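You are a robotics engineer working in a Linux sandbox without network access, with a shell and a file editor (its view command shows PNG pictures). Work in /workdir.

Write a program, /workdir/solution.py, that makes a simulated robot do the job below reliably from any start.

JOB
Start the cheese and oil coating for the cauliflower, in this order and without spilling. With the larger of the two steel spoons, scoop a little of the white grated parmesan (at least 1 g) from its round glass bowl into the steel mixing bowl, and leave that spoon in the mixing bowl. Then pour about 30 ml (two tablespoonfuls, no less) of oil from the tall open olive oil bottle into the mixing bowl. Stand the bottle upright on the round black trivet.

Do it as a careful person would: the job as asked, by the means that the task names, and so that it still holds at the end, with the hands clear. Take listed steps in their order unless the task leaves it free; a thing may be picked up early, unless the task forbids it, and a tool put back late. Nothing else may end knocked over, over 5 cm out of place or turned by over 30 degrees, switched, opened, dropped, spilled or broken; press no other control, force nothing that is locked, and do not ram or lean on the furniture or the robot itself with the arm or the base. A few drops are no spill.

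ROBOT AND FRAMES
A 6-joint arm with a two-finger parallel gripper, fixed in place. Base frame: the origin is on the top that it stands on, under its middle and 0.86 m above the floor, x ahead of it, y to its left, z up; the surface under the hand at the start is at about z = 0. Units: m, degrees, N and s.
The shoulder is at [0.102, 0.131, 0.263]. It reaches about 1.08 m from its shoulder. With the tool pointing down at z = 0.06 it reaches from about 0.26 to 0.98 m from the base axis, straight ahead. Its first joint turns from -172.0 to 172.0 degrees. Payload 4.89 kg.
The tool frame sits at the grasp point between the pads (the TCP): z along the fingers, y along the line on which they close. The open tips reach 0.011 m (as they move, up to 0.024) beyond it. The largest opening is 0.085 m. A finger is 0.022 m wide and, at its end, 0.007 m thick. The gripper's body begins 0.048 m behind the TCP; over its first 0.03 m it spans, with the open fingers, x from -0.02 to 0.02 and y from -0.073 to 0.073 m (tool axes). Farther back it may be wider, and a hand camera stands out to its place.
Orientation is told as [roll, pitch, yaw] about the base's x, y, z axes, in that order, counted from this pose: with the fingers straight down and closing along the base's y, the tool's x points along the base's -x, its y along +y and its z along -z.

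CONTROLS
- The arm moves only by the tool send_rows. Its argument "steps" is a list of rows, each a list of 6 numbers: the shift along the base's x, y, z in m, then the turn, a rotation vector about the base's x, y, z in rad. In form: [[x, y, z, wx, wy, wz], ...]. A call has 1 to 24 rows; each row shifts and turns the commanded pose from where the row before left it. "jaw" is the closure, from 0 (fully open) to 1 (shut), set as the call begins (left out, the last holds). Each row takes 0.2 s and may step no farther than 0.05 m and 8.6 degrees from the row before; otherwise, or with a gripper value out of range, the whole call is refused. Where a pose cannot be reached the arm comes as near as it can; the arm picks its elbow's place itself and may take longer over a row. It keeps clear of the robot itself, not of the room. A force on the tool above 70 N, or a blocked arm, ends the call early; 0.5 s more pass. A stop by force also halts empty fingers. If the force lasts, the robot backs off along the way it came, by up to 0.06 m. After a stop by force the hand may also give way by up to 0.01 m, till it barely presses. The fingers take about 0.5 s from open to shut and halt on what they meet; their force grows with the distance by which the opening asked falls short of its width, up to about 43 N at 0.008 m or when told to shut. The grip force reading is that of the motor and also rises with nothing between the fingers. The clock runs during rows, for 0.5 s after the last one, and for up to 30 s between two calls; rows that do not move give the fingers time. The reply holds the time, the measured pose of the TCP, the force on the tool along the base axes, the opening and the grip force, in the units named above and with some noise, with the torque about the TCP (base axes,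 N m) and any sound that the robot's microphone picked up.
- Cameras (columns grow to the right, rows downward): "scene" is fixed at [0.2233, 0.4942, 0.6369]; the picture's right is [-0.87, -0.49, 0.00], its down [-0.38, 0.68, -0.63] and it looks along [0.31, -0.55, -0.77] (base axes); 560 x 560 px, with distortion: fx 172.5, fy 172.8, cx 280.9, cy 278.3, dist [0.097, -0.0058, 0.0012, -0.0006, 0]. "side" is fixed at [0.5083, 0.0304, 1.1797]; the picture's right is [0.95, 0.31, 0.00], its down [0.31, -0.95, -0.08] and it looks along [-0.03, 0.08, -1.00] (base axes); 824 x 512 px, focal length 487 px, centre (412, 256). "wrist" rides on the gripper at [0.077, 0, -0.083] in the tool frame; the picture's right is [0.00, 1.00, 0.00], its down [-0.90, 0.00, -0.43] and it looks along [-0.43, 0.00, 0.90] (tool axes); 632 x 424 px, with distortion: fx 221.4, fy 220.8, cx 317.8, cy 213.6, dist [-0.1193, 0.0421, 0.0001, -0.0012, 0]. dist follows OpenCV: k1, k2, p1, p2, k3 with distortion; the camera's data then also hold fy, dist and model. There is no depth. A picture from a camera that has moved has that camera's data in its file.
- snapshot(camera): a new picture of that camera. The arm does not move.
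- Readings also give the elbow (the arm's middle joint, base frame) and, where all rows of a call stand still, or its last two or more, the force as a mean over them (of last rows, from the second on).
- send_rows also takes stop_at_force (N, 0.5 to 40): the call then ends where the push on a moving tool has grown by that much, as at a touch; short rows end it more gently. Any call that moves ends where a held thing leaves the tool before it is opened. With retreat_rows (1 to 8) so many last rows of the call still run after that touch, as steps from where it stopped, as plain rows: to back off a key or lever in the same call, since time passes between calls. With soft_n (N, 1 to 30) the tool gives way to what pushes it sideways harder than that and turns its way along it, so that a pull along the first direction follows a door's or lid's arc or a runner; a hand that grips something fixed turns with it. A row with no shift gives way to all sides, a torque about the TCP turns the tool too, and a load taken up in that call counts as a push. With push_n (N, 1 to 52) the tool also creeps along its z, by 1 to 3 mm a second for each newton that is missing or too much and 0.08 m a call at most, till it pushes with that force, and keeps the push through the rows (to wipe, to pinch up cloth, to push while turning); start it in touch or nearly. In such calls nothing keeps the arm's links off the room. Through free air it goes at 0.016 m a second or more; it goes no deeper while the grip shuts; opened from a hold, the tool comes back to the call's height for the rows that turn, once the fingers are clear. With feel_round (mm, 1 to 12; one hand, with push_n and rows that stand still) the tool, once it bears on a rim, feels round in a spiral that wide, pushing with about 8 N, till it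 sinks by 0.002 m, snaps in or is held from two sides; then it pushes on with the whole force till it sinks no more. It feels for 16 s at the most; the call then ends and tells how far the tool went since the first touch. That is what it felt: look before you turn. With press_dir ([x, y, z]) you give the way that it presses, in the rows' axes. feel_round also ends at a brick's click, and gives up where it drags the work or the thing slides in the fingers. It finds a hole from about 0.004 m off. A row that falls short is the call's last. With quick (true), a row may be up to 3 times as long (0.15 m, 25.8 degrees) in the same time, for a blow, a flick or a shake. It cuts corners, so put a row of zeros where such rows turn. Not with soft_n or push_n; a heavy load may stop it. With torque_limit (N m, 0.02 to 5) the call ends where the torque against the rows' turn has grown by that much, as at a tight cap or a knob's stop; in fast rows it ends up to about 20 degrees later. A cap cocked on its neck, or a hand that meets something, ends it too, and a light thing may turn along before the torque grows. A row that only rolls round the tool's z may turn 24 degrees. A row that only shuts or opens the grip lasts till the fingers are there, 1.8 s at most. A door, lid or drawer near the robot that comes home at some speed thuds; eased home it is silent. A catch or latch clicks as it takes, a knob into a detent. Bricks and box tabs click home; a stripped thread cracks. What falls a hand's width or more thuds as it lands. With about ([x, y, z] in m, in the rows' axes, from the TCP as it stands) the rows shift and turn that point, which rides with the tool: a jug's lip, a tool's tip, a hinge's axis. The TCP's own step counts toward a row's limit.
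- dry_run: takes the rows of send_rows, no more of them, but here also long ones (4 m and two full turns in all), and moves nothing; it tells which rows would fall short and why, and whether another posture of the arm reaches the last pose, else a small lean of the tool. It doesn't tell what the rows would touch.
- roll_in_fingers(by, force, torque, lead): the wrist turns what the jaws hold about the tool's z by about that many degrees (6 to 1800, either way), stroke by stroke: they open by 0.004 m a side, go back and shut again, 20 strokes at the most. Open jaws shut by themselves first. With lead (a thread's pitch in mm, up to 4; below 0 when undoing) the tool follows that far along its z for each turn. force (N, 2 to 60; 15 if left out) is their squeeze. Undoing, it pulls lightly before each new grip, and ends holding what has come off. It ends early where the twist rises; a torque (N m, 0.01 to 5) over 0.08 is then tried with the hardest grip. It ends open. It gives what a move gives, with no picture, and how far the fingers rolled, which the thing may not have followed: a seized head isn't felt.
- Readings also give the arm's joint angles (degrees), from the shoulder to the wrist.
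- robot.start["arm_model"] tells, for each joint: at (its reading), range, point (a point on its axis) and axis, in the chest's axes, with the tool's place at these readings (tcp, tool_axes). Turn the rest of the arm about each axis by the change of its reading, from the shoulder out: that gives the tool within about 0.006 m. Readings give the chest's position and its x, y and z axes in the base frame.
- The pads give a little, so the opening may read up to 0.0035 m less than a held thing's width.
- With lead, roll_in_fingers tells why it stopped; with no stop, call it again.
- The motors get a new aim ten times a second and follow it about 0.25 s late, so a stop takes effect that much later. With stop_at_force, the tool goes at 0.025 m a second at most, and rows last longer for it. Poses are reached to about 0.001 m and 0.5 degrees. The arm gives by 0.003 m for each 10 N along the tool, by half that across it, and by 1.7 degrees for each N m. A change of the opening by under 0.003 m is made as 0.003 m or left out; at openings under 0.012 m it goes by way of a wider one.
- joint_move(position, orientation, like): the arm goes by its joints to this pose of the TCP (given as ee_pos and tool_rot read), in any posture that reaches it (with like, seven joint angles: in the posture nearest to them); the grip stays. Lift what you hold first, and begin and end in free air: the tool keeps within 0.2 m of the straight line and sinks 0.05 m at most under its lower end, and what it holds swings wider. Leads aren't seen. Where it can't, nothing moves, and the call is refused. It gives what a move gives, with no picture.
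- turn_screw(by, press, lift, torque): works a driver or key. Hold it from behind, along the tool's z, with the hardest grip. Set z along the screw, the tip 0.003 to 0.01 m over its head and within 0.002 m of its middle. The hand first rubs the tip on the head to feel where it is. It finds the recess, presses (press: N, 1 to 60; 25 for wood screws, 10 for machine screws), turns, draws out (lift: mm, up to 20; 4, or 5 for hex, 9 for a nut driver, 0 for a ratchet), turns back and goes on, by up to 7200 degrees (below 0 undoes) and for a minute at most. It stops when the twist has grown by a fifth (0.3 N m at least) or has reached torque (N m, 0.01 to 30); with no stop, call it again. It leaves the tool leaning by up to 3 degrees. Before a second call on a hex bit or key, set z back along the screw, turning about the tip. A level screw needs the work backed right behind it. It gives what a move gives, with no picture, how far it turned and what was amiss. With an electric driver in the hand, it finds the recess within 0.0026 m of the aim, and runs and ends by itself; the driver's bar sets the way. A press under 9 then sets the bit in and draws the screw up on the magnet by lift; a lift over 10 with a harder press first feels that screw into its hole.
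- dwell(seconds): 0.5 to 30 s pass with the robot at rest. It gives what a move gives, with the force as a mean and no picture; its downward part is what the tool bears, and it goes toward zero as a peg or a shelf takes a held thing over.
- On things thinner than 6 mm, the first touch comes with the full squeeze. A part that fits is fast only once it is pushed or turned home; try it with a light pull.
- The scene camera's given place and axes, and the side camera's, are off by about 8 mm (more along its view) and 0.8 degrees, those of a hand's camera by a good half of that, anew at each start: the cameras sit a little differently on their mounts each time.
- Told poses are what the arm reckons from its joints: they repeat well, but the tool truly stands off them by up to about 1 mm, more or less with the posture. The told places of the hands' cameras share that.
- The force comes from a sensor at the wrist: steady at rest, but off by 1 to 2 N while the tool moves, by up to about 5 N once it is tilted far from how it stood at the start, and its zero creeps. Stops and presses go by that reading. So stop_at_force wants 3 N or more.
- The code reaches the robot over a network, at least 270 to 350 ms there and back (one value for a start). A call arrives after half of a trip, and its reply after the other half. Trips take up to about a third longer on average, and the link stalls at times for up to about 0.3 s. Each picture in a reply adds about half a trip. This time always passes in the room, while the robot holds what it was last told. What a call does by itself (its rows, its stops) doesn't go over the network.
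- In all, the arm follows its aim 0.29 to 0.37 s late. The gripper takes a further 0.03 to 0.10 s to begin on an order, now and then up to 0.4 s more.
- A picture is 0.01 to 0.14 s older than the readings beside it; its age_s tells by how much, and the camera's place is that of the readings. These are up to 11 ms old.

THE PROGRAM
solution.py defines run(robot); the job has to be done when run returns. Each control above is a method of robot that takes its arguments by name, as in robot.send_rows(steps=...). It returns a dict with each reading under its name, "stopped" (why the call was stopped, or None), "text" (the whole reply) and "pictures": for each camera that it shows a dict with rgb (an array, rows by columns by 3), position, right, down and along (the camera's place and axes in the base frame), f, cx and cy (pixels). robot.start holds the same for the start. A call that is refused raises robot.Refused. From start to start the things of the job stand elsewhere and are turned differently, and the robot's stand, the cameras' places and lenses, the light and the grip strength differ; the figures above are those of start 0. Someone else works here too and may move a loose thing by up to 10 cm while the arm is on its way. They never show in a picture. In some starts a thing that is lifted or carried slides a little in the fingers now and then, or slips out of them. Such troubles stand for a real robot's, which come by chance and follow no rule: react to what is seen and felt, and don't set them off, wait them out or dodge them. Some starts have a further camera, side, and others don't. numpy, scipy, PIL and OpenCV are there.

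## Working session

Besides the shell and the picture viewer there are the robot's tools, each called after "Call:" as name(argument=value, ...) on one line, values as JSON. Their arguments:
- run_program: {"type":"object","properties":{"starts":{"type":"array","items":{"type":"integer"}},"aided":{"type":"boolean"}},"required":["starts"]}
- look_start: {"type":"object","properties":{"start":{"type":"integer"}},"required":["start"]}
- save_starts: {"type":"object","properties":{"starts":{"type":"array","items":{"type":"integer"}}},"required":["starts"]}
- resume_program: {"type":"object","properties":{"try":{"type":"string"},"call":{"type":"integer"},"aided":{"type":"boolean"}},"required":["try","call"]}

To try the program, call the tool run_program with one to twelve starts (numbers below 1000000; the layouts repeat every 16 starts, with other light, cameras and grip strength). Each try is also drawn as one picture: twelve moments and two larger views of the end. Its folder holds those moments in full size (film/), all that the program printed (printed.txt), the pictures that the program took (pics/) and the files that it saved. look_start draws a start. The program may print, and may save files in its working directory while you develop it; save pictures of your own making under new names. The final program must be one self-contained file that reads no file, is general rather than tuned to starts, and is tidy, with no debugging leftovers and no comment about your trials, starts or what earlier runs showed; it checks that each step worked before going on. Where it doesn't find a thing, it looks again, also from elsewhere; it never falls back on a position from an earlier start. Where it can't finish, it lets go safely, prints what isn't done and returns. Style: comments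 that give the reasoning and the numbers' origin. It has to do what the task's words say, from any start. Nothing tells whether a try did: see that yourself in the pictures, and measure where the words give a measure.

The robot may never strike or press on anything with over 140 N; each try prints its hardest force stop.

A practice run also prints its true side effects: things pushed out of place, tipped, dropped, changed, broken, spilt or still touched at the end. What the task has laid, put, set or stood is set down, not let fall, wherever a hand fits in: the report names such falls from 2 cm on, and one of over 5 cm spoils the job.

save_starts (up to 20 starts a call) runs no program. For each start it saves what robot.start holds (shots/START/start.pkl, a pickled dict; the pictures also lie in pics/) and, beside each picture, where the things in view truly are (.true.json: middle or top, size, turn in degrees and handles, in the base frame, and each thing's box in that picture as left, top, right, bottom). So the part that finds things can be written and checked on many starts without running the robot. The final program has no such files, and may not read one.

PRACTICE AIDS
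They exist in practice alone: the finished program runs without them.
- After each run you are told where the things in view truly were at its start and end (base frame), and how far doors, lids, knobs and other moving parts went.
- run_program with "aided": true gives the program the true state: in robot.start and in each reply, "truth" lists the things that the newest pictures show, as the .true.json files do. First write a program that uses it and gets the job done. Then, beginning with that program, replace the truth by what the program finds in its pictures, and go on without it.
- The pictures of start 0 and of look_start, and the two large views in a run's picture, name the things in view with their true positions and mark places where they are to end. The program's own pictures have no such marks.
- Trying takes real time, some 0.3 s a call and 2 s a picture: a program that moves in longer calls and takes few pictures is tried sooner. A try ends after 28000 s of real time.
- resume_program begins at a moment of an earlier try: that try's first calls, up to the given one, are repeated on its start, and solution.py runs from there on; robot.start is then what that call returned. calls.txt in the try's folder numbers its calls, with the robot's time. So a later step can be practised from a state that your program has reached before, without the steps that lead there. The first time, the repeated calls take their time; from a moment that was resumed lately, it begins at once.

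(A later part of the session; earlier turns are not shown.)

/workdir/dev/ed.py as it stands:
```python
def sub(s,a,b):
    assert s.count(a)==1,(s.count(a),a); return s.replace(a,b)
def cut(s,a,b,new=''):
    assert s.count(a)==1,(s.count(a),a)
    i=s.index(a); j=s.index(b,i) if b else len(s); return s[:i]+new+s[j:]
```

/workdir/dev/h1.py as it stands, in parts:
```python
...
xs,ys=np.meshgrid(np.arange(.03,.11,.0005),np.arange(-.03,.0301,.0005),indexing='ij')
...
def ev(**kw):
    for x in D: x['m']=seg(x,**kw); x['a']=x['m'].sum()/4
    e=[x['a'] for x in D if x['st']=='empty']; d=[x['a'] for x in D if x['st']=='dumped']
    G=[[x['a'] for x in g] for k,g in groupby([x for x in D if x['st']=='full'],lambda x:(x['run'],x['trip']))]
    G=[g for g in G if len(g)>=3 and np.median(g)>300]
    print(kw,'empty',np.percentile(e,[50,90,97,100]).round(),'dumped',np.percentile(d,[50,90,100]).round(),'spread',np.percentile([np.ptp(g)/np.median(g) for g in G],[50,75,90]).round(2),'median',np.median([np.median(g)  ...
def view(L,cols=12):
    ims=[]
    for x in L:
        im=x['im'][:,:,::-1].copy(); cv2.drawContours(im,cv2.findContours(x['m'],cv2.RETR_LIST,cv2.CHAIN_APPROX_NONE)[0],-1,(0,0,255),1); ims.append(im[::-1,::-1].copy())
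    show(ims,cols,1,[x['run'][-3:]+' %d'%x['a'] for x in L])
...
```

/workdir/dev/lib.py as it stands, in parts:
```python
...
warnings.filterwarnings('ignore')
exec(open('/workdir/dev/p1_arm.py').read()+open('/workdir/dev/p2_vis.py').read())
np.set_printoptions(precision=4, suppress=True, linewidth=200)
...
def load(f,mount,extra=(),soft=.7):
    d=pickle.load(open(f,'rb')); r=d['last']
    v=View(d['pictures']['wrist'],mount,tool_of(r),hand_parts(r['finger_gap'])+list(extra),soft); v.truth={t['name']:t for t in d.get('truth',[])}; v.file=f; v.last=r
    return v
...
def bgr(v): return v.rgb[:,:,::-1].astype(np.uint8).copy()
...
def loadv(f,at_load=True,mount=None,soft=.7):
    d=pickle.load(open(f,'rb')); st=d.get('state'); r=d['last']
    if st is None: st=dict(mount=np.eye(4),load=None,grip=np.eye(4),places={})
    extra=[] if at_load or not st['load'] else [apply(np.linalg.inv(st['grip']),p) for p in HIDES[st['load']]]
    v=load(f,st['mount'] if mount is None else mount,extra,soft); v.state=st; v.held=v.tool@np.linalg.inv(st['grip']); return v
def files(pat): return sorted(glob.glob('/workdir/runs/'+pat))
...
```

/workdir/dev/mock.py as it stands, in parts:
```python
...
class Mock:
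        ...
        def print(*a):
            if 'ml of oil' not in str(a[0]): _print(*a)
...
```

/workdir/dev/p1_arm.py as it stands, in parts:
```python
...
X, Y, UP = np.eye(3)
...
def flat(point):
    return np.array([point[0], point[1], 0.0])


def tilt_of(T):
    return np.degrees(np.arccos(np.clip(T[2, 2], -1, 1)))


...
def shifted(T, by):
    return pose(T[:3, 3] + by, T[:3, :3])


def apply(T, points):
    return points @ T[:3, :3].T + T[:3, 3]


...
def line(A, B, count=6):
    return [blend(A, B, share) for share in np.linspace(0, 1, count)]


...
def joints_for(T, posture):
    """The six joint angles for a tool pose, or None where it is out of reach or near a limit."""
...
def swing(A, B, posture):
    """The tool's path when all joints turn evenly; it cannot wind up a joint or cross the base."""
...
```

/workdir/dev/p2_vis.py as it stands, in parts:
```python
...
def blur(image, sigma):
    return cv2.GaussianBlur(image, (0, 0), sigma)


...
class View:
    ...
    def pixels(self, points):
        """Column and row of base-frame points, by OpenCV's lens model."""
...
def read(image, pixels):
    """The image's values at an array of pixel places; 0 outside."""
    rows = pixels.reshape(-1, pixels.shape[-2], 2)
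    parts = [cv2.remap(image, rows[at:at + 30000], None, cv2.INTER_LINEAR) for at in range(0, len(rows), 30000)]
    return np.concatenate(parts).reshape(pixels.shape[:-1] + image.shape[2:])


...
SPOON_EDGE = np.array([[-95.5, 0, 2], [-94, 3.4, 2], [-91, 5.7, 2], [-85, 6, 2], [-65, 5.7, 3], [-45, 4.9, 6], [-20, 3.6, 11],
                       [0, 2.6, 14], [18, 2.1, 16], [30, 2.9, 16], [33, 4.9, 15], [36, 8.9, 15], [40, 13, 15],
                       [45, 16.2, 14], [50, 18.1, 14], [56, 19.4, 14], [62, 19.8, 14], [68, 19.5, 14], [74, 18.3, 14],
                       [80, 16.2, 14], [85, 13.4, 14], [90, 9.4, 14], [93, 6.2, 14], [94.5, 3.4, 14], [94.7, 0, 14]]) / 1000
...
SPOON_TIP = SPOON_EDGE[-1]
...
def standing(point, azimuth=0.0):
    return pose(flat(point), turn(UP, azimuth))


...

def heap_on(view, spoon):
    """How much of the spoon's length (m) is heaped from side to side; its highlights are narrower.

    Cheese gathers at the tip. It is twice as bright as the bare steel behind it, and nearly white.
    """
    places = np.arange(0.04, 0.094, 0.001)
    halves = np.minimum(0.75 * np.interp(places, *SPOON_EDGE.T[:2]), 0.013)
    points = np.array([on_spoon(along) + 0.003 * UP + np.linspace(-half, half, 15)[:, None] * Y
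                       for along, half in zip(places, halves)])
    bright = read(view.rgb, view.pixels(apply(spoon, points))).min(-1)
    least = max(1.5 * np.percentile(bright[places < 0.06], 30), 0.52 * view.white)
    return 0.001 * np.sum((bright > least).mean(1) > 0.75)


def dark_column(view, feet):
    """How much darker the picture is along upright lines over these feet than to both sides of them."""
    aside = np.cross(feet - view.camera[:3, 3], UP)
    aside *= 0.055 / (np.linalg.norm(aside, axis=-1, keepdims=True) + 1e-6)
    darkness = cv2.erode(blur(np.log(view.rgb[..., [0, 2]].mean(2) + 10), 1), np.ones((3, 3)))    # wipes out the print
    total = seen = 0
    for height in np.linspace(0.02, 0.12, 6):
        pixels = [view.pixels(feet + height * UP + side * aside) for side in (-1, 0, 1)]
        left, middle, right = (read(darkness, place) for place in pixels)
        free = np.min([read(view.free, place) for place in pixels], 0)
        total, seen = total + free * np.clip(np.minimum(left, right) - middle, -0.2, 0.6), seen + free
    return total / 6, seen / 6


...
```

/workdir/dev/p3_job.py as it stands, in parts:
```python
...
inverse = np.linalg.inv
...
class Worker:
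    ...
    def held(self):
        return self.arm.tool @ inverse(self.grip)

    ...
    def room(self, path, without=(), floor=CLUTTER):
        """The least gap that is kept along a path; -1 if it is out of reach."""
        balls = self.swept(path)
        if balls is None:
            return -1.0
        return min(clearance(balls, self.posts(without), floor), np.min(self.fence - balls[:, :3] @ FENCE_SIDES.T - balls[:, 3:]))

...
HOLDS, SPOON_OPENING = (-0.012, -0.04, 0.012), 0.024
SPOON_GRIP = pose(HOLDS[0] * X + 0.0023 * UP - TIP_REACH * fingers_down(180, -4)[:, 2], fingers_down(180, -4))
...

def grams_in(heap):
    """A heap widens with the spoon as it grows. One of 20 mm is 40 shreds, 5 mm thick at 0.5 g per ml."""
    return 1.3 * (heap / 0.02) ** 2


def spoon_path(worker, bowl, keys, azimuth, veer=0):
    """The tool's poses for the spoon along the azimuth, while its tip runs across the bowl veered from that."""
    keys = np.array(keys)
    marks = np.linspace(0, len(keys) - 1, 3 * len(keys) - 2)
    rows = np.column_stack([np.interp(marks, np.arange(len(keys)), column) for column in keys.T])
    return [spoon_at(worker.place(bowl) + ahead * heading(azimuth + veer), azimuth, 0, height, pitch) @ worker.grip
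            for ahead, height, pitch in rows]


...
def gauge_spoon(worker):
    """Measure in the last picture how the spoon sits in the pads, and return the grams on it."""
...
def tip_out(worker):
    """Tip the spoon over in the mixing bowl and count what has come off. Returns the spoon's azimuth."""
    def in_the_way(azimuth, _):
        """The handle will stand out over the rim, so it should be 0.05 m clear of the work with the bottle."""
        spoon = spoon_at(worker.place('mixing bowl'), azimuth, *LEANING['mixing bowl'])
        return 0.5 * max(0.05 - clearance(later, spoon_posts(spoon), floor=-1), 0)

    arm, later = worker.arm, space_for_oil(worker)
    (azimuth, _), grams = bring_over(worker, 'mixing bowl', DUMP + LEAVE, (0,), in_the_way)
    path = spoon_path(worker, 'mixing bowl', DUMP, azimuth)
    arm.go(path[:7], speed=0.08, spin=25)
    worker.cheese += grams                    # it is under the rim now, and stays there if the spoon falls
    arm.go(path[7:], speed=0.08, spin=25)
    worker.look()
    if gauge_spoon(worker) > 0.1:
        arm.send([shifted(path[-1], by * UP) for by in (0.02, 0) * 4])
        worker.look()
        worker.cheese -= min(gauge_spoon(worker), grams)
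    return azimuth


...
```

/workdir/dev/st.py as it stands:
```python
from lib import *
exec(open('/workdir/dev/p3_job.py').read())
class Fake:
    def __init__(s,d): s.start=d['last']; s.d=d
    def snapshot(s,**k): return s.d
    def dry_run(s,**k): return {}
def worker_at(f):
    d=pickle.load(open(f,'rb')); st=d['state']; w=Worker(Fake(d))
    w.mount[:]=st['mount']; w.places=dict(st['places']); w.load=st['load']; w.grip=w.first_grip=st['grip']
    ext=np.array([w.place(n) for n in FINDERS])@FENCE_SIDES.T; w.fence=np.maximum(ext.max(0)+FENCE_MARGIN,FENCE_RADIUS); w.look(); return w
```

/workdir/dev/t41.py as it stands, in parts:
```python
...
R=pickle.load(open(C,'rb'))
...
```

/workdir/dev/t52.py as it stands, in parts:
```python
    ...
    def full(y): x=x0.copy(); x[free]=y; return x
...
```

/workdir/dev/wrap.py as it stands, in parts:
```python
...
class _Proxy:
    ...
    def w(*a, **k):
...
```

View /workdir/pics/m.png

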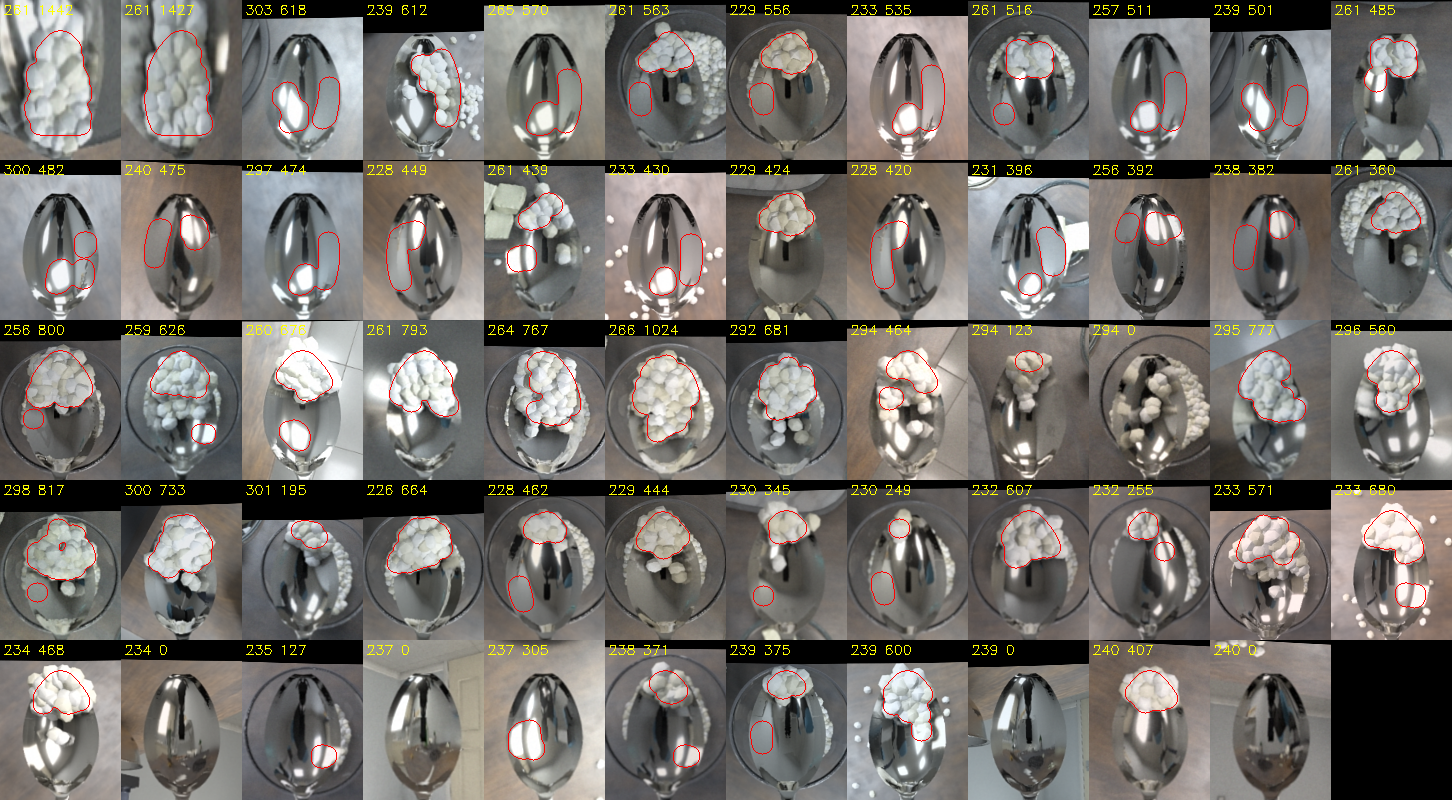

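```bash
cd /workdir/dev; cat > h3.py <<'E'
import h1
from h1 import *
def seg(x,k=.7,lo=.42,side=6,cl=5):
    b=x['im'].min(-1).astype(np.float32)
    b=cv2.morphologyEx(blur(b,1),cv2.MORPH_CLOSE,np.ones((cl,cl)))
    m=(b>max(k*np.median(b[front]),lo*x['white']))&inside
    mid=60
    L=np.cumprod(m[:,mid::-1],1); R=np.cumprod(m[:,mid:],1)
    rows=np.minimum(L.sum(1),R.sum(1))>side
    back=xs[:,0]<.066
    rows[back]=np.cumprod(rows[back][::-1]|(xs[back,0][::-1]>1))[::-1]
    return (np.hstack([L[:,:0:-1],R])*rows[:,None]).astype(np.uint8)
h1.seg=seg
if __name__=='__main__':
  for k in (.6,.7):
    for lo in (.38,.45,.5):
        for side in (6,10): ev(k=k,lo=lo,side=side)
  ev(k=.65,lo=.42,side=8)
  E=sorted([x for x in D if x['st']!='full'],key=lambda x:-x['a'])[:24]
  F=[x for x in D if x['st']=='full']; F=F[::7][:36]
  view(E+F)
E
python3 h3.py
```

```text
{'k': 0.6, 'lo': 0.38, 'side': 6} empty [  16.  383.  517. 1485.] dumped [ 111.  559. 1529.] spread [0.12 0.15 0.3 ] median 716.5
{'k': 0.6, 'lo': 0.38, 'side': 10} empty [   5.  324.  475. 1478.] dumped [ 111.  513. 1521.] spread [0.12 0.2  0.32] median 715.25
{'k': 0.6, 'lo': 0.45, 'side': 6} empty [   8.  313.  460. 1485.] dumped [   0.  305. 1529.] spread [0.12 0.21 0.36] median 719.625
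{'k': 0.6, 'lo': 0.45, 'side': 10} empty [   0.  295.  426. 1478.] dumped [   0.  298. 1521.] spread [0.12 0.21 0.49] median 715.25
{'k': 0.6, 'lo': 0.5, 'side': 6} empty [   0.  158.  435. 1469.] dumped [   0.  197. 1529.] spread [0.12 0.27 0.49] median 719.625
{'k': 0.6, 'lo': 0.5, 'side': 10} empty [   0.  125.  396. 1461.] dumped [   0.  195. 1521.] spread [0.11 0.26 0.49] median 725.0
{'k': 0.7, 'lo': 0.38, 'side': 6} empty [  15.  332.  481. 1447.] dumped [ 111.  559. 1358.] spread [0.13 0.24 0.43] median 641.25
{'k': 0.7, 'lo': 0.38, 'side': 10} empty [   5.  249.  430. 1440.] dumped [ 111.  513. 1350.] spread [0.15 0.27 0.42] median 636.25
{'k': 0.7, 'lo': 0.45, 'side': 6} empty [   8.  243.  403. 1447.] dumped [   0.  273. 1358.] spread [0.13 0.25 0.44] median 647.125
{'k': 0.7, 'lo': 0.45, 'side': 10} empty [   0.  139.  380. 1440.] dumped [   0.  263. 1350.] spread [0.15 0.31 0.53] median 636.25
{'k': 0.7, 'lo': 0.5, 'side': 6} empty [   0.  153.  398. 1447.] dumped [   0.  184. 1358.] spread [0.15 0.3  0.51] median 647.125
{'k': 0.7, 'lo': 0.5, 'side': 10} empty [   0.  118.  347. 1440.] dumped [   0.  179. 1350.] spread [0.15 0.36 0.49] median 643.0
{'k': 0.65, 'lo': 0.42, 'side': 8} empty [   4.  234.  420. 1462.] dumped [  21.  336. 1471.] spread [0.13 0.25 0.4 ] median 665.25
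```

View /workdir/pics/m.png

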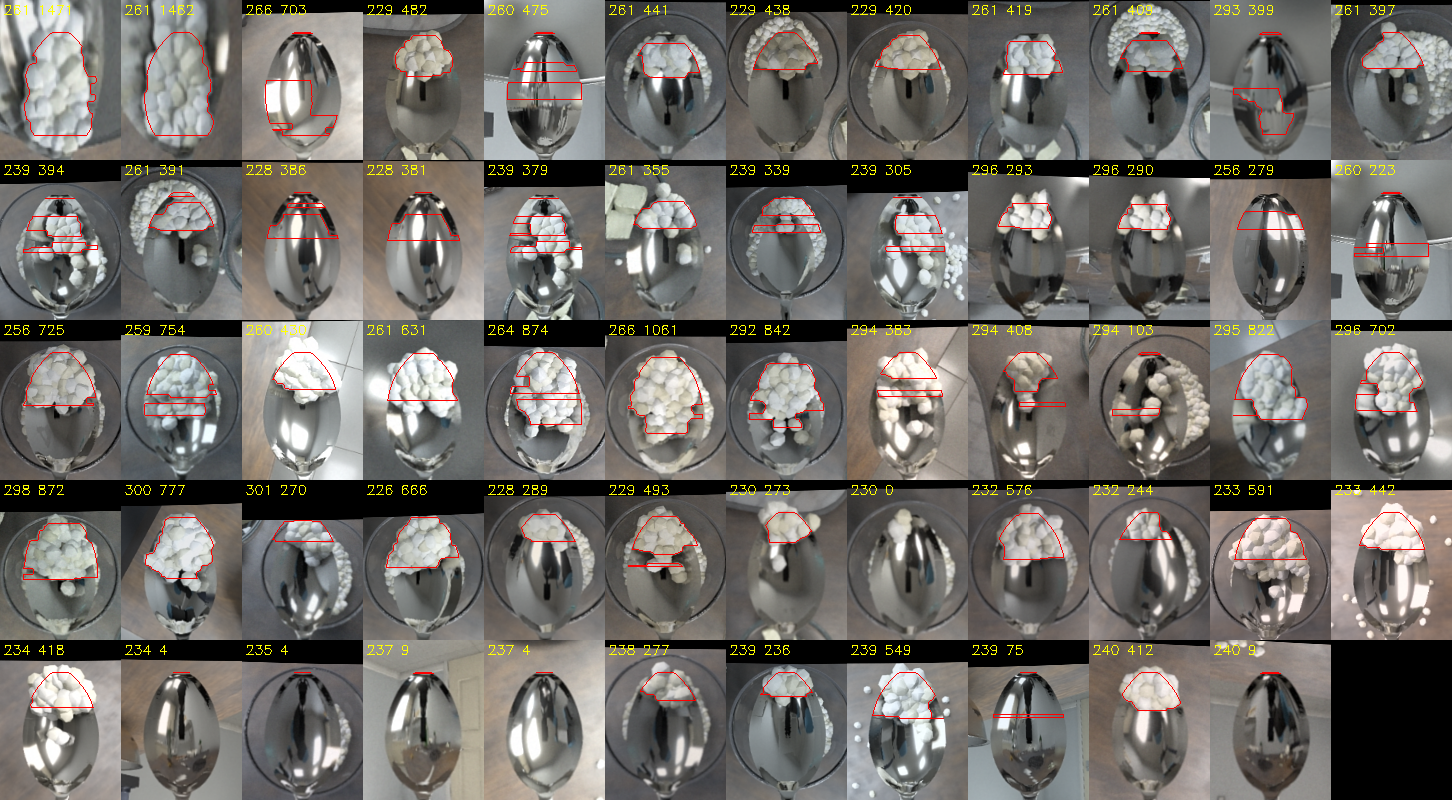

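```bash
cd /workdir/dev; cat > h4.py <<'E'
import h1
from h1 import *
def seg(x,k=.7,lo=.42,side=6,cl=5,bk=.075,sg=1):
    b=x['im'].min(-1).astype(np.float32)
    b=cv2.morphologyEx(blur(b,sg),cv2.MORPH_CLOSE,np.ones((cl,cl)))
    m=(b>max(k*np.median(b[front]),lo*x['white']))&inside
    mid=60
    L=np.cumprod(m[:,mid::-1],1); R=np.cumprod(m[:,mid:],1)
    rows=np.minimum(L.sum(1),R.sum(1))>side
    back=xs[:,0]<bk
    rows[back]=np.cumprod(rows[back][::-1])[::-1]
    return (np.hstack([L[:,:0:-1],R])*rows[:,None]).astype(np.uint8)
h1.seg=seg
BARE=[x for x in D if x['st']!='full' and x['old']<.002]
def ev2(**kw):
    ev(**kw); print('     bare',len(BARE),np.sort([x['a'] for x in BARE])[::-1][:10].round())
if __name__=='__main__':
  for k,lo in ((.6,.42),(.6,.46),(.55,.42)):
    for cl,sg in ((1,1),(3,1),(1,2)):
        for bk in (.075,.082): ev2(k=k,lo=lo,side=8,cl=cl,bk=bk,sg=sg)
E
python3 h4.py
```

```text
{'k': 0.6, 'lo': 0.42, 'side': 8, 'cl': 1, 'bk': 0.075, 'sg': 1} empty [   0.  121.  343. 1481.] dumped [   0.  181. 1496.] spread [0.13 0.45 0.67] median 603.5
     bare 186 [1496. 1481.  346.  241.  233.  210.  120.  120.  116.  112.]
{'k': 0.6, 'lo': 0.42, 'side': 8, 'cl': 1, 'bk': 0.082, 'sg': 1} empty [   0.   24.  335. 1481.] dumped [   0.  181. 1496.] spread [0.14 0.53 0.77] median 607.0
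     bare 186 [1496. 1481.  346.  233.  120.  120.  116.  112.   27.   17.]
{'k': 0.6, 'lo': 0.42, 'side': 8, 'cl': 3, 'bk': 0.075, 'sg': 1} empty [   4.  157.  398. 1480.] dumped [   0.  209. 1514.] spread [0.13 0.42 0.51] median 671.75
     bare 186 [1514. 1480.  384.  310.  261.  236.  148.  140.  136.  116.]
{'k': 0.6, 'lo': 0.42, 'side': 8, 'cl': 3, 'bk': 0.082, 'sg': 1} empty [   0.   84.  398. 1480.] dumped [   0.  209. 1514.] spread [0.13 0.46 0.66] median 672.5
     bare 186 [1514. 1480.  384.  236.  148.  140.  116.  116.   76.   36.]
{'k': 0.6, 'lo': 0.42, 'side': 8, 'cl': 1, 'bk': 0.075, 'sg': 2} empty [   0.  234.  421. 1481.] dumped [   0.  224. 1524.] spread [0.11 0.23 0.45] median 675.25
     bare 186 [1524. 1481.  426.  317.  286.  229.  163.  163.  150.  143.]
{'k': 0.6, 'lo': 0.42, 'side': 8, 'cl': 1, 'bk': 0.082, 'sg': 2} empty [   0.  169.  421. 1481.] dumped [   0.  224. 1524.] spread [0.12 0.31 0.65] median 681.5
     bare 186 [1524. 1481.  426.  317.  229.  163.  150.  143.  123.  104.]
{'k': 0.6, 'lo': 0.46, 'side': 8, 'cl': 1, 'bk': 0.075, 'sg': 1} empty [   0.   91.  330. 1481.] dumped [   0.  163. 1496.] spread [0.15 0.48 0.74] median 599.125
     bare 186 [1496. 1481.  291.  233.  169.  162.   98.   97.   89.   87.]
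{'k': 0.6, 'lo': 0.46, 'side': 8, 'cl': 1, 'bk': 0.082, 'sg': 1} empty [   0.   11.  300. 1481.] dumped [   0.  163. 1496.] spread [0.23 0.65 0.78] median 600.0
     bare 186 [1496. 1481.  291.  233.   98.   97.   87.   21.   15.   10.]
{'k': 0.6, 'lo': 0.46, 'side': 8, 'cl': 3, 'bk': 0.075, 'sg': 1} empty [   0.  138.  398. 1480.] dumped [   0.  191. 1514.] spread [0.13 0.45 0.55] median 661.25
     bare 186 [1514. 1480.  318.  270.  236.  223.  134.  121.  108.  101.]
{'k': 0.6, 'lo': 0.46, 'side': 8, 'cl': 3, 'bk': 0.082, 'sg': 1} empty [   0.   16.  398. 1480.] dumped [   0.  191. 1514.] spread [0.13 0.49 0.66] median 671.0
     bare 186 [1514. 1480.  318.  236.  134.  121.  101.   21.   15.   10.]
{'k': 0.6, 'lo': 0.46, 'side': 8, 'cl': 1, 'bk': 0.075, 'sg': 2} empty [   0.  173.  418. 1481.] dumped [   0.  207. 1524.] spread [0.13 0.3  0.49] median 676.25
     bare 186 [1524. 1481.  343.  270.  238.  229.  139.  125.  108.  101.]
{'k': 0.6, 'lo': 0.46, 'side': 8, 'cl': 1, 'bk': 0.082, 'sg': 2} empty [   0.   44.  418. 1481.] dumped [   0.  207. 1524.] spread [0.11 0.34 0.66] median 681.5
     bare 186 [1524. 1481.  343.  229.  139.  125.  101.   60.   40.   22.]
{'k': 0.55, 'lo': 0.42, 'side': 8, 'cl': 1, 'bk': 0.075, 'sg': 1} empty [   0.  127.  372. 1492.] dumped [   0.  206. 1538.] spread [0.15 0.38 0.52] median 657.25
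     bare 186 [1538. 1492.  346.  241.  238.  210.  120.  120.  116.  112.]
{'k': 0.55, 'lo': 0.42, 'side': 8, 'cl': 1, 'bk': 0.082, 'sg': 1} empty [   0.   24.  343. 1492.] dumped [   0.  206. 1538.] spread [0.17 0.5  0.77] median 638.75
     bare 186 [1538. 1492.  346.  238.  120.  120.  116.  112.   27.   17.]
{'k': 0.55, 'lo': 0.42, 'side': 8, 'cl': 3, 'bk': 0.075, 'sg': 1} empty [   4.  191.  412. 1492.] dumped [   0.  217. 1545.] spread [0.11 0.26 0.43] median 689.625
     bare 186 [1545. 1492.  384.  310.  261.  238.  148.  140.  136.  116.]
{'k': 0.55, 'lo': 0.42, 'side': 8, 'cl': 3, 'bk': 0.082, 'sg': 1} empty [   0.   84.  412. 1492.] dumped [   0.  217. 1545.] spread [0.11 0.24 0.67] median 691.25
     bare 186 [1545. 1492.  384.  238.  148.  140.  116.  116.   76.   36.]
{'k': 0.55, 'lo': 0.42, 'side': 8, 'cl': 1, 'bk': 0.075, 'sg': 2} empty [   0.  254.  449. 1496.] dumped [   0.  233. 1560.] spread [0.11 0.18 0.37] median 711.25
     bare 186 [1560. 1496.  426.  317.  286.  256.  163.  163.  150.  143.]
{'k': 0.55, 'lo': 0.42, 'side': 8, 'cl': 1, 'bk': 0.082, 'sg': 2} empty [   0.  169.  449. 1496.] dumped [   0.  233. 1560.] spread [0.11 0.19 0.51] median 723.75
     bare 186 [1560. 1496.  426.  317.  256.  163.  150.  143.  123.  104.]
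```

```bash
cd /workdir/dev; cat > e6c.py <<'E'
from ed import *
s=open('p2_vis.py').read()
s=cut(s,"def heap_on(","def dark_column",'''def heap_on(view, spoon):
    """The area (m²) that cheese covers in the spoon, where it gathers from the tip backward.

    Highlights are as bright, but along its midline the bare steel mirrors the dark hand.
    So only bright runs count that reach 4 mm to both sides of the midline.
    """
    along, across = np.meshgrid(np.arange(0.094, 0.042, -0.001), np.arange(-20, 21) / 1000, indexing='ij')
    points = np.stack([along, across, np.full(along.shape, 0.017)], -1)
    bright = read(blur(view.rgb.min(2), 1.3), view.pixels(apply(spoon, points)))
    least = max(0.55 * np.median(bright[6:22, 14:27]), 0.42 * view.white)
    cheese = (bright > least) & (np.abs(across) < np.interp(along, *SPOON_EDGE.T[:2]) - 0.001)
    runs = np.array([np.cumprod(half, 1).sum(1) for half in (cheese[:, 20::-1], cheese[:, 21:])])
    heaped = runs.min(0) >= 4
    heaped[16:] = np.cumprod(heaped[16:])     # behind the tip, the heap ends at its first gap
    return 1e-6 * runs.sum(0) @ heaped


''')
open('p2_vis.py','w').write(s)
s=open('p3_job.py').read()
s=cut(s,"def grams_in(","def spoon_path",'''def grams_in(heap):
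    """A heap gets higher as it widens. One that covers half the spoon, 850 mm², is about 3.5 g."""
    return 3.5 * (heap / 850e-6) ** 1.5


''')
s=sub(s,"if gauge_spoon(worker) > 0.1:","if gauge_spoon(worker) > 0.3:")
open('p3_job.py','w').write(s)
E
PYTHONPATH=. python3 e6c.py; cat > h5.py <<'E'
from lib import *
from itertools import groupby
D=pickle.load(open('/tmp/heaps.pkl','rb'))
for x in D: x['a']=1e6*heap_on(loadv(x['f'],soft=1.2),x['T'])
print('bare',np.sort([x['a'] for x in D if x['st']!='full' and x['old']<.002])[::-1][:12].round())
for k,g in groupby([x for x in D if x['st']=='full'],lambda x:(x['run'],x['trip'])):
    if k[0][:3] in('020','023') and k[1]==1 or k[0]=='023_start294': print(k[0][-3:],k[1],[int(x['a']) for x in g],end='; ')
print(); print('dumped',[int(x['a']) for x in D if x['st']=='dumped'])
E
python3 h5.py
```

```text
bare [1546. 1474.  355.  266.  249.  237.  223.  137.  122.  121.  115.  103.]
256 1 [668, 668, 704]; 257 1 [764]; 258 1 [830, 623, 749]; 259 1 [585, 958, 918]; 260 1 [942, 1021, 1005]; 261 1 [525, 781, 955]; 262 1 [779, 429, 398]; 263 1 [245, 1055, 1057]; 264 1 [488, 534, 892]; 265 1 [475, 696, 704, 735]; 266 1 [1096, 1120, 1259]; 267 1 [812, 681, 755, 752]; 292 1 [809, 843, 739]; 293 1 [616, 634, 667]; 294 1 [647, 272, 234]; 294 2 [217, 189, 176]; 294 3 [267, 353, 335, 367]; 294 4 [574, 531, 526]; 294 5 [141, 11, 11]; 294 6 [208, 250, 264, 281, 245]; 295 1 [510, 847]; 296 1 [587, 625, 632, 628]; 297 1 [245, 990, 961]; 298 1 [329, 922]; 299 1 [945, 1008, 926, 861]; 300 1 [455, 766, 368]; 301 1 [801, 595, 554]; 302 1 [526, 731, 725]; 303 1 [645, 673, 637]; 
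dumped [0, 0, 0, 11, 11, 1545, 0, 0, 122, 148, 137, 0, 0, 0, 0, 11, 0, 0, 0, 299, 280, 0, 0, 0, 0, 0, 0]
```

```bash
cd /workdir/dev; cat > h5.py <<'E'
from lib import *
from itertools import groupby
D=pickle.load(open('/tmp/heaps.pkl','rb'))
along, across = np.meshgrid(np.arange(0.094, 0.042, -0.001), np.arange(-20, 21) / 1000, indexing='ij')
points = np.stack([along, across, np.full(along.shape, 0.017)], -1)
for x in D:
    v=loadv(x['f'],soft=1.2); x['b']={s:read(blur(v.rgb.min(2), s), v.pixels(apply(x['T'], points))) for s in (1.3,2.2)}
pickle.dump(D,open('/tmp/heaps.pkl','wb'))
E
python3 h5.py; cat > h6.py <<'E'
from lib import *
from itertools import groupby
D=pickle.load(open('/tmp/heaps.pkl','rb'))
along, across = np.meshgrid(np.arange(0.094, 0.042, -0.001), np.arange(-20, 21) / 1000, indexing='ij')
def heap(x,s=1.3,gaps=4,k=.55,lo=.42,st=8,side=4):
    bright=x['b'][s]
    least = max(k * np.median(bright[6:22, 14:27]), lo * x['white'])
    cheese = (bright > least) & (np.abs(across) < np.interp(along, *SPOON_EDGE.T[:2]) - 0.001)
    runs = np.array([np.cumprod(half, 1).sum(1) for half in (cheese[:, 20::-1], cheese[:, 21:])])
    heaped = runs.min(0) >= side
    heaped[st:] &= np.cumsum(~heaped[st:])<=gaps
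    return runs.sum(0) @ heaped
def ev(verbose=0,**kw):
    for x in D: x['a']=heap(x,**kw)
    G=[[x['a'] for x in g] for k,g in groupby([x for x in D if x['st']=='full'],lambda x:(x['run'],x['trip']))]
    G=[g for g in G if len(g)>=3 and np.median(g)>400]
    print(kw,'bare',np.sort([x['a'] for x in D if x['st']!='full' and x['old']<.002])[::-1][2:10],'spread',np.percentile([np.ptp(g)/np.median(g) for g in G],[50,75,90]).round(2))
    if verbose:
      for k,g in groupby([x for x in D if x['st']=='full'],lambda x:(x['run'],x['trip'])):
        if k[0][:3] in('020','023') and k[1]==1 or k[0]=='023_start294': print(k[0][-3:],k[1],[int(x['a']) for x in g],end='; ')
      print()
if __name__=='__main__':
  for s in (1.3,2.2):
    for gaps in (4,8,12):
        for k,lo in ((.55,.42),(.5,.38),(.5,.44)): ev(s=s,gaps=gaps,k=k,lo=lo)
E
python3 h6.py
```

```text
{'s': 1.3, 'gaps': 4, 'k': 0.55, 'lo': 0.42} bare [355 266 237 137 122 121 115  41] spread [0.13 0.24 0.73]
{'s': 1.3, 'gaps': 4, 'k': 0.5, 'lo': 0.38} bare [491 418 237 151 144 139 130 122] spread [0.11 0.26 0.35]
{'s': 1.3, 'gaps': 4, 'k': 0.5, 'lo': 0.44} bare [341 237 196 118 116 114 109  40] spread [0.11 0.33 0.6 ]
{'s': 1.3, 'gaps': 8, 'k': 0.55, 'lo': 0.42} bare [355 266 249 237 223 137 122 121] spread [0.13 0.24 0.38]
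{'s': 1.3, 'gaps': 8, 'k': 0.5, 'lo': 0.38} bare [756 418 287 285 237 166 158 151] spread [0.13 0.26 0.32]
{'s': 1.3, 'gaps': 8, 'k': 0.5, 'lo': 0.44} bare [341 237 227 221 196 118 116 114] spread [0.11 0.33 0.46]
{'s': 1.3, 'gaps': 12, 'k': 0.55, 'lo': 0.42} bare [355 270 266 249 223 137 122 121] spread [0.13 0.24 0.38]
{'s': 1.3, 'gaps': 12, 'k': 0.5, 'lo': 0.38} bare [756 418 311 287 285 166 158 151] spread [0.14 0.27 0.35]
{'s': 1.3, 'gaps': 12, 'k': 0.5, 'lo': 0.44} bare [341 274 227 221 196 118 116 114] spread [0.12 0.39 0.45]
{'s': 2.2, 'gaps': 4, 'k': 0.55, 'lo': 0.42} bare [394 314 237 150 140 139 137  81] spread [0.12 0.25 0.44]
{'s': 2.2, 'gaps': 4, 'k': 0.5, 'lo': 0.38} bare [455 413 367 363 260 219 179 165] spread [0.12 0.2  0.38]
{'s': 2.2, 'gaps': 4, 'k': 0.5, 'lo': 0.44} bare [361 285 237 135 127 125 120  61] spread [0.14 0.33 0.46]
{'s': 2.2, 'gaps': 8, 'k': 0.55, 'lo': 0.42} bare [394 314 301 301 237 161 150 140] spread [0.13 0.26 0.32]
{'s': 2.2, 'gaps': 8, 'k': 0.5, 'lo': 0.38} bare [455 413 408 367 363 219 180 179] spread [0.15 0.23 0.38]
{'s': 2.2, 'gaps': 8, 'k': 0.5, 'lo': 0.44} bare [361 300 285 260 237 136 135 127] spread [0.16 0.32 0.4 ]
{'s': 2.2, 'gaps': 12, 'k': 0.55, 'lo': 0.42} bare [394 338 314 301 301 161 150 140] spread [0.13 0.26 0.32]
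{'s': 2.2, 'gaps': 12, 'k': 0.5, 'lo': 0.38} bare [455 413 408 367 363 231 219 180] spread [0.16 0.32 0.4 ]
{'s': 2.2, 'gaps': 12, 'k': 0.5, 'lo': 0.44} bare [385 361 300 285 260 136 135 127] spread [0.19 0.35 0.42]
```

```bash
cd /workdir/dev; python3 - <<'E'
from h6 import *
ev(1,s=1.3,gaps=99); ev(1,s=1.8 and 2.2,gaps=8)
print([x['a'] for x in D if x['st']=='dumped'])
E
```

```text
{'s': 1.3, 'gaps': 99} bare [651 623 623 606 603 566 553 517] spread [0.16 0.24 0.34]
256 1 [669, 668, 704]; 257 1 [764]; 258 1 [830, 713, 750]; 259 1 [795, 958, 918]; 260 1 [942, 1151, 1005]; 261 1 [525, 781, 955]; 262 1 [868, 805, 838]; 263 1 [699, 1055, 1057]; 264 1 [878, 869, 893]; 265 1 [520, 696, 704, 735]; 266 1 [1096, 1120, 1270]; 267 1 [846, 836, 782, 752]; 292 1 [809, 844, 739]; 293 1 [616, 635, 667]; 294 1 [647, 587, 446]; 294 2 [217, 258, 273]; 294 3 [386, 458, 494, 399]; 294 4 [574, 673, 561]; 294 5 [191, 122, 101]; 294 6 [332, 318, 353, 392, 356]; 295 1 [701, 848]; 296 1 [673, 699, 686, 736]; 297 1 [845, 1089, 1004]; 298 1 [836, 1032]; 299 1 [1049, 1008, 926, 954]; 300 1 [625, 767, 547]; 301 1 [801, 952, 784]; 302 1 [571, 731, 725]; 303 1 [682, 673, 661]; 
{'s': 2.2, 'gaps': 8} bare [394 314 301 301 237 161 150 140] spread [0.13 0.26 0.32]
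256 1 [717, 674, 740]; 257 1 [783]; 258 1 [879, 798, 770]; 259 1 [854, 967, 926]; 260 1 [967, 1247, 1044]; 261 1 [531, 825, 967]; 262 1 [873, 877, 909]; 263 1 [806, 1072, 1081]; 264 1 [978, 962, 964]; 265 1 [582, 708, 712, 772]; 266 1 [1129, 1143, 1280]; 267 1 [829, 715, 755, 753]; 292 1 [835, 914, 844]; 293 1 [626, 674, 716]; 294 1 [703, 515, 484]; 294 2 [247, 209, 182]; 294 3 [333, 463, 398, 424]; 294 4 [595, 606, 566]; 294 5 [213, 11, 0]; 294 6 [247, 365, 375, 393, 429]; 295 1 [781, 881]; 296 1 [686, 681, 675, 704]; 297 1 [864, 1168, 1053]; 298 1 [905, 1088]; 299 1 [972, 1044, 978, 1005]; 300 1 [601, 775, 541]; 301 1 [834, 1066, 831]; 302 1 [585, 737, 732]; 303 1 [648, 674, 644]; 
[np.int64(0), np.int64(0), np.int64(0), np.int64(0), np.int64(0), np.int64(1569), np.int64(0), np.int64(0), np.int64(140), np.int64(150), np.int64(147), np.int64(0), np.int64(0), np.int64(0), np.int64(0), np.int64(11), np.int64(0), np.int64(0), np.int64(0), np.int64(326), np.int64(351), np.int64(0), np.int64(0), np.int64(0), np.int64(0), np.int64(0), np.int64(0)]
```

```bash
cd /workdir/dev; cat > e6d.py <<'E'
from ed import *
s=open('p2_vis.py').read()
s=sub(s,"blur(view.rgb.min(2), 1.3)","blur(view.rgb.min(2), 2.2)")
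s=sub(s,"heaped[16:] = np.cumprod(heaped[16:])     # behind the tip, the heap ends at its first gap","heaped[8:] &= np.cumsum(~heaped[8:]) <= 8     # the heap has ended after 8 mm of gaps")
open('p2_vis.py','w').write(s)
s=open('p3_job.py').read()
s=sub(s,"half the spoon, 850 mm², is about 3.5 g.\"\"\"\n    return 3.5 * (heap / 850e-6)","half the spoon, 900 mm², is about 3.5 g.\"\"\"\n    return 3.5 * (heap / 900e-6)")
open('p3_job.py','w').write(s)
E
PYTHONPATH=. python3 e6d.py; cat > t63.py <<'E'
from st import *
f=files('023_start295/v*pick_spoon*')[-1]; print(f); w=worker_at(f); gauge_spoon(w); print(w.arm.joints, w.arm.tool[:3,3], 'room',w.room([w.arm.aim]), tilt_of(w.held()), apply(w.held(),SPOON_TIP))
home=standing([.7,-.604,0],-98); reach = SPOON_TIP[0] - HOLDS[0]
goal=shifted(home @ SPOON_GRIP, reach * (home[:3, 0] +  UP) + 0.042 * UP); start=w.arm.aim
for height,inward in ((0, 0), (0.2, 0), (0.28, 0), (0.36, 0), (0.44, 0), (0.3, 0.12), (0.44, 0.12)):
            up, over = (shifted(T, max(height - T[2, 3], 0) * UP - inward * flat(T[:3, 3])) for T in (start, goal))
            p = line(start, up)[1:] + swing(up, over, w.arm.posture)[1:] + line(over, goal)[1:]
            t=[tilt_of(T @ inverse(w.grip)) for T in p]; print('%.0f,%.0f,%.0f/%.3f'%(t[0],max(t),t[-1],w.room(p)))
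print(joints_for(goal,1), w.room([goal]))
cv2.imwrite('/workdir/pics/m.png',bgr(w.view))
E
python3 t63.py
```

```text
/workdir/runs/023_start295/v133_pick_spoon-add_cheese.pkl
[ -71.    31.7   91.1  101.8   62.  -127.6] [ 0.4801 -0.4574  0.177 ] room -0.02 95.33830416982121 [ 0.49   -0.4423  0.051 ]
95,95,57/-1.000
95,95,57/-1.000
95,95,57/-1.000
95,95,57/-1.000
95,95,57/-1.000
95,95,57/-1.000
95,95,57/-1.000
None -1.0
```

View /workdir/pics/m.png

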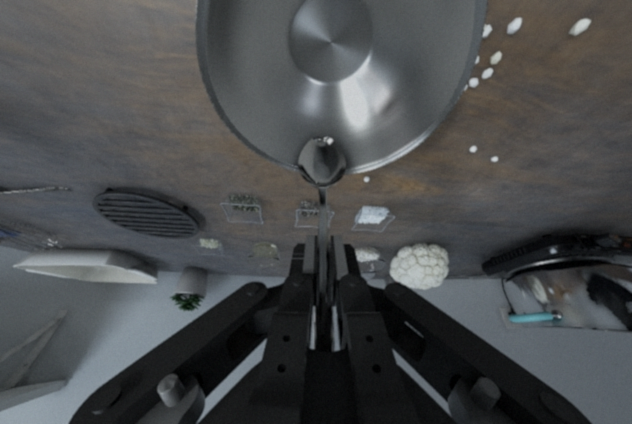

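```bash
cd /workdir/dev; for d in ../runs/01[78]_start* ../runs/02[03]_start*; do awk -v d=${d##*_start} '/spoon_in_space|leaning_spoon/{s=$0; sub(/.*pitch,roll /,"",s); sub(/ cpu.*/,"",s); last=s} /pick_spoon send/{n=0; if (o) printf "; "; printf "%s lay %s ->", d, last; o=1} /held_spoon/{ if (n<3){s=$0; sub(/.*pitch,roll /,"",s); sub(/ cpu.*/,"",s); printf " %s", s; n++}} END{print ""}' $d/log.txt; done | grep -E "lay [^>]*/(1[0-9]|2[0-9]) " | cut -c1-260
```

```text
226 lay 0,0/0 ->; 226 lay 0,0/0 ->; 226 lay 0,0/0 ->; 226 lay 0,0/0 ->; 226 lay 0,0/0 ->; 226 lay 0,0/14 ->; 226 lay 0,0/14 ->; 226 lay 0,0/14 -> 2,0/14 -4,0/14 -0,0/15
227 lay 0,0/0 ->; 227 lay 0,0/0 ->; 227 lay 0,0/0 -> 6,0/5; 227 lay 6,-11/14 ->; 227 lay 6,-11/14 ->; 227 lay 6,-11/14 -> 6,-11/1 2,0/14; 227 lay 0,0/14 ->; 227 lay 0,0/14 ->; 227 lay -0,-8/14 ->; 227 lay -0,-8/14 ->
228 lay 0,0/0 ->; 228 lay 0,0/0 ->; 228 lay 0,0/0 ->; 228 lay 0,0/0 ->; 228 lay 0,0/0 -> 1,0/1 10,0/7; 228 lay 0,0/0 ->; 228 lay 0,0/0 ->; 228 lay 0,0/0 -> 2,0/1; 228 lay 0,0/0 ->; 228 lay 0,0/0 ->; 228 lay 0,0/0 -> 2,0/0 4,-0/3; 228 lay 26,1/15 ->; 228 lay 26
229 lay 0,0/0 ->; 229 lay 0,0/0 ->; 229 lay 0,0/0 -> 0,0/1 1,0/1 -0,0/2; 229 lay 19,-0/20 ->; 229 lay 19,-0/20 ->; 229 lay 19,-0/20 -> 20,-0/20 -1,0/2 -1,0/1
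233 lay 0,0/0 ->; 233 lay 0,0/0 ->; 233 lay 0,0/0 -> 1,-0/3 -0,-0/3 1,-0/3; 233 lay 0,0/4 ->; 233 lay 0,0/4 ->; 233 lay 0,0/4 ->; 233 lay 0,0/0 ->; 233 lay 0,0/0 ->; 233 lay 0,0/0 -> 2,0/2 0,0/2 0,-0/2; 233 lay 0,0/14 ->; 233 lay 0,0/14 ->; 233 lay 0,0/14 -> 2
236 lay 0,0/0 ->; 236 lay 0,0/0 ->; 236 lay -0,-13/14 ->; 236 lay -0,-13/14 ->; 236 lay -0,-13/14 ->; 236 lay -1,-15/14 ->; 236 lay -1,-15/14 ->; 236 lay -1,-15/14 ->; 236 lay 0,0/17 ->; 236 lay 0,0/17 ->; 236 lay 0,0/17 -> 3,-0/17 1,-0/17 14,0/17
258 lay -0,-15/14 -> 0,-9/13 -0,0/3 1,0/3
260 lay -0,-15/14 -> 1,-9/13 0,-0/4 1,-0/1; 260 lay 0,0/4 -> 1,-0/3 4,-0/4 1,-0/3
261 lay 0,0/0 ->; 261 lay -0,15/17 ->; 261 lay -0,15/17 -> 1,9/16 -0,0/7 1,-0/7; 261 lay 25,0/15 -> 23,-0/16 -1,0/9 1,0/8; 261 lay -1,15/0 -> 2,9/2 -6,0/13 -1,-0/18; 261 lay 19,-1/18 -> 19,-0/19 0,-0/3 1,-0/3
295 lay 0,0/0 ->; 295 lay -0,-15/14 ->; 295 lay -0,11/17 -> 0,7/17 2,0/15 0,0/14; 295 lay 39,-2/37 -> 84,-166/93
```

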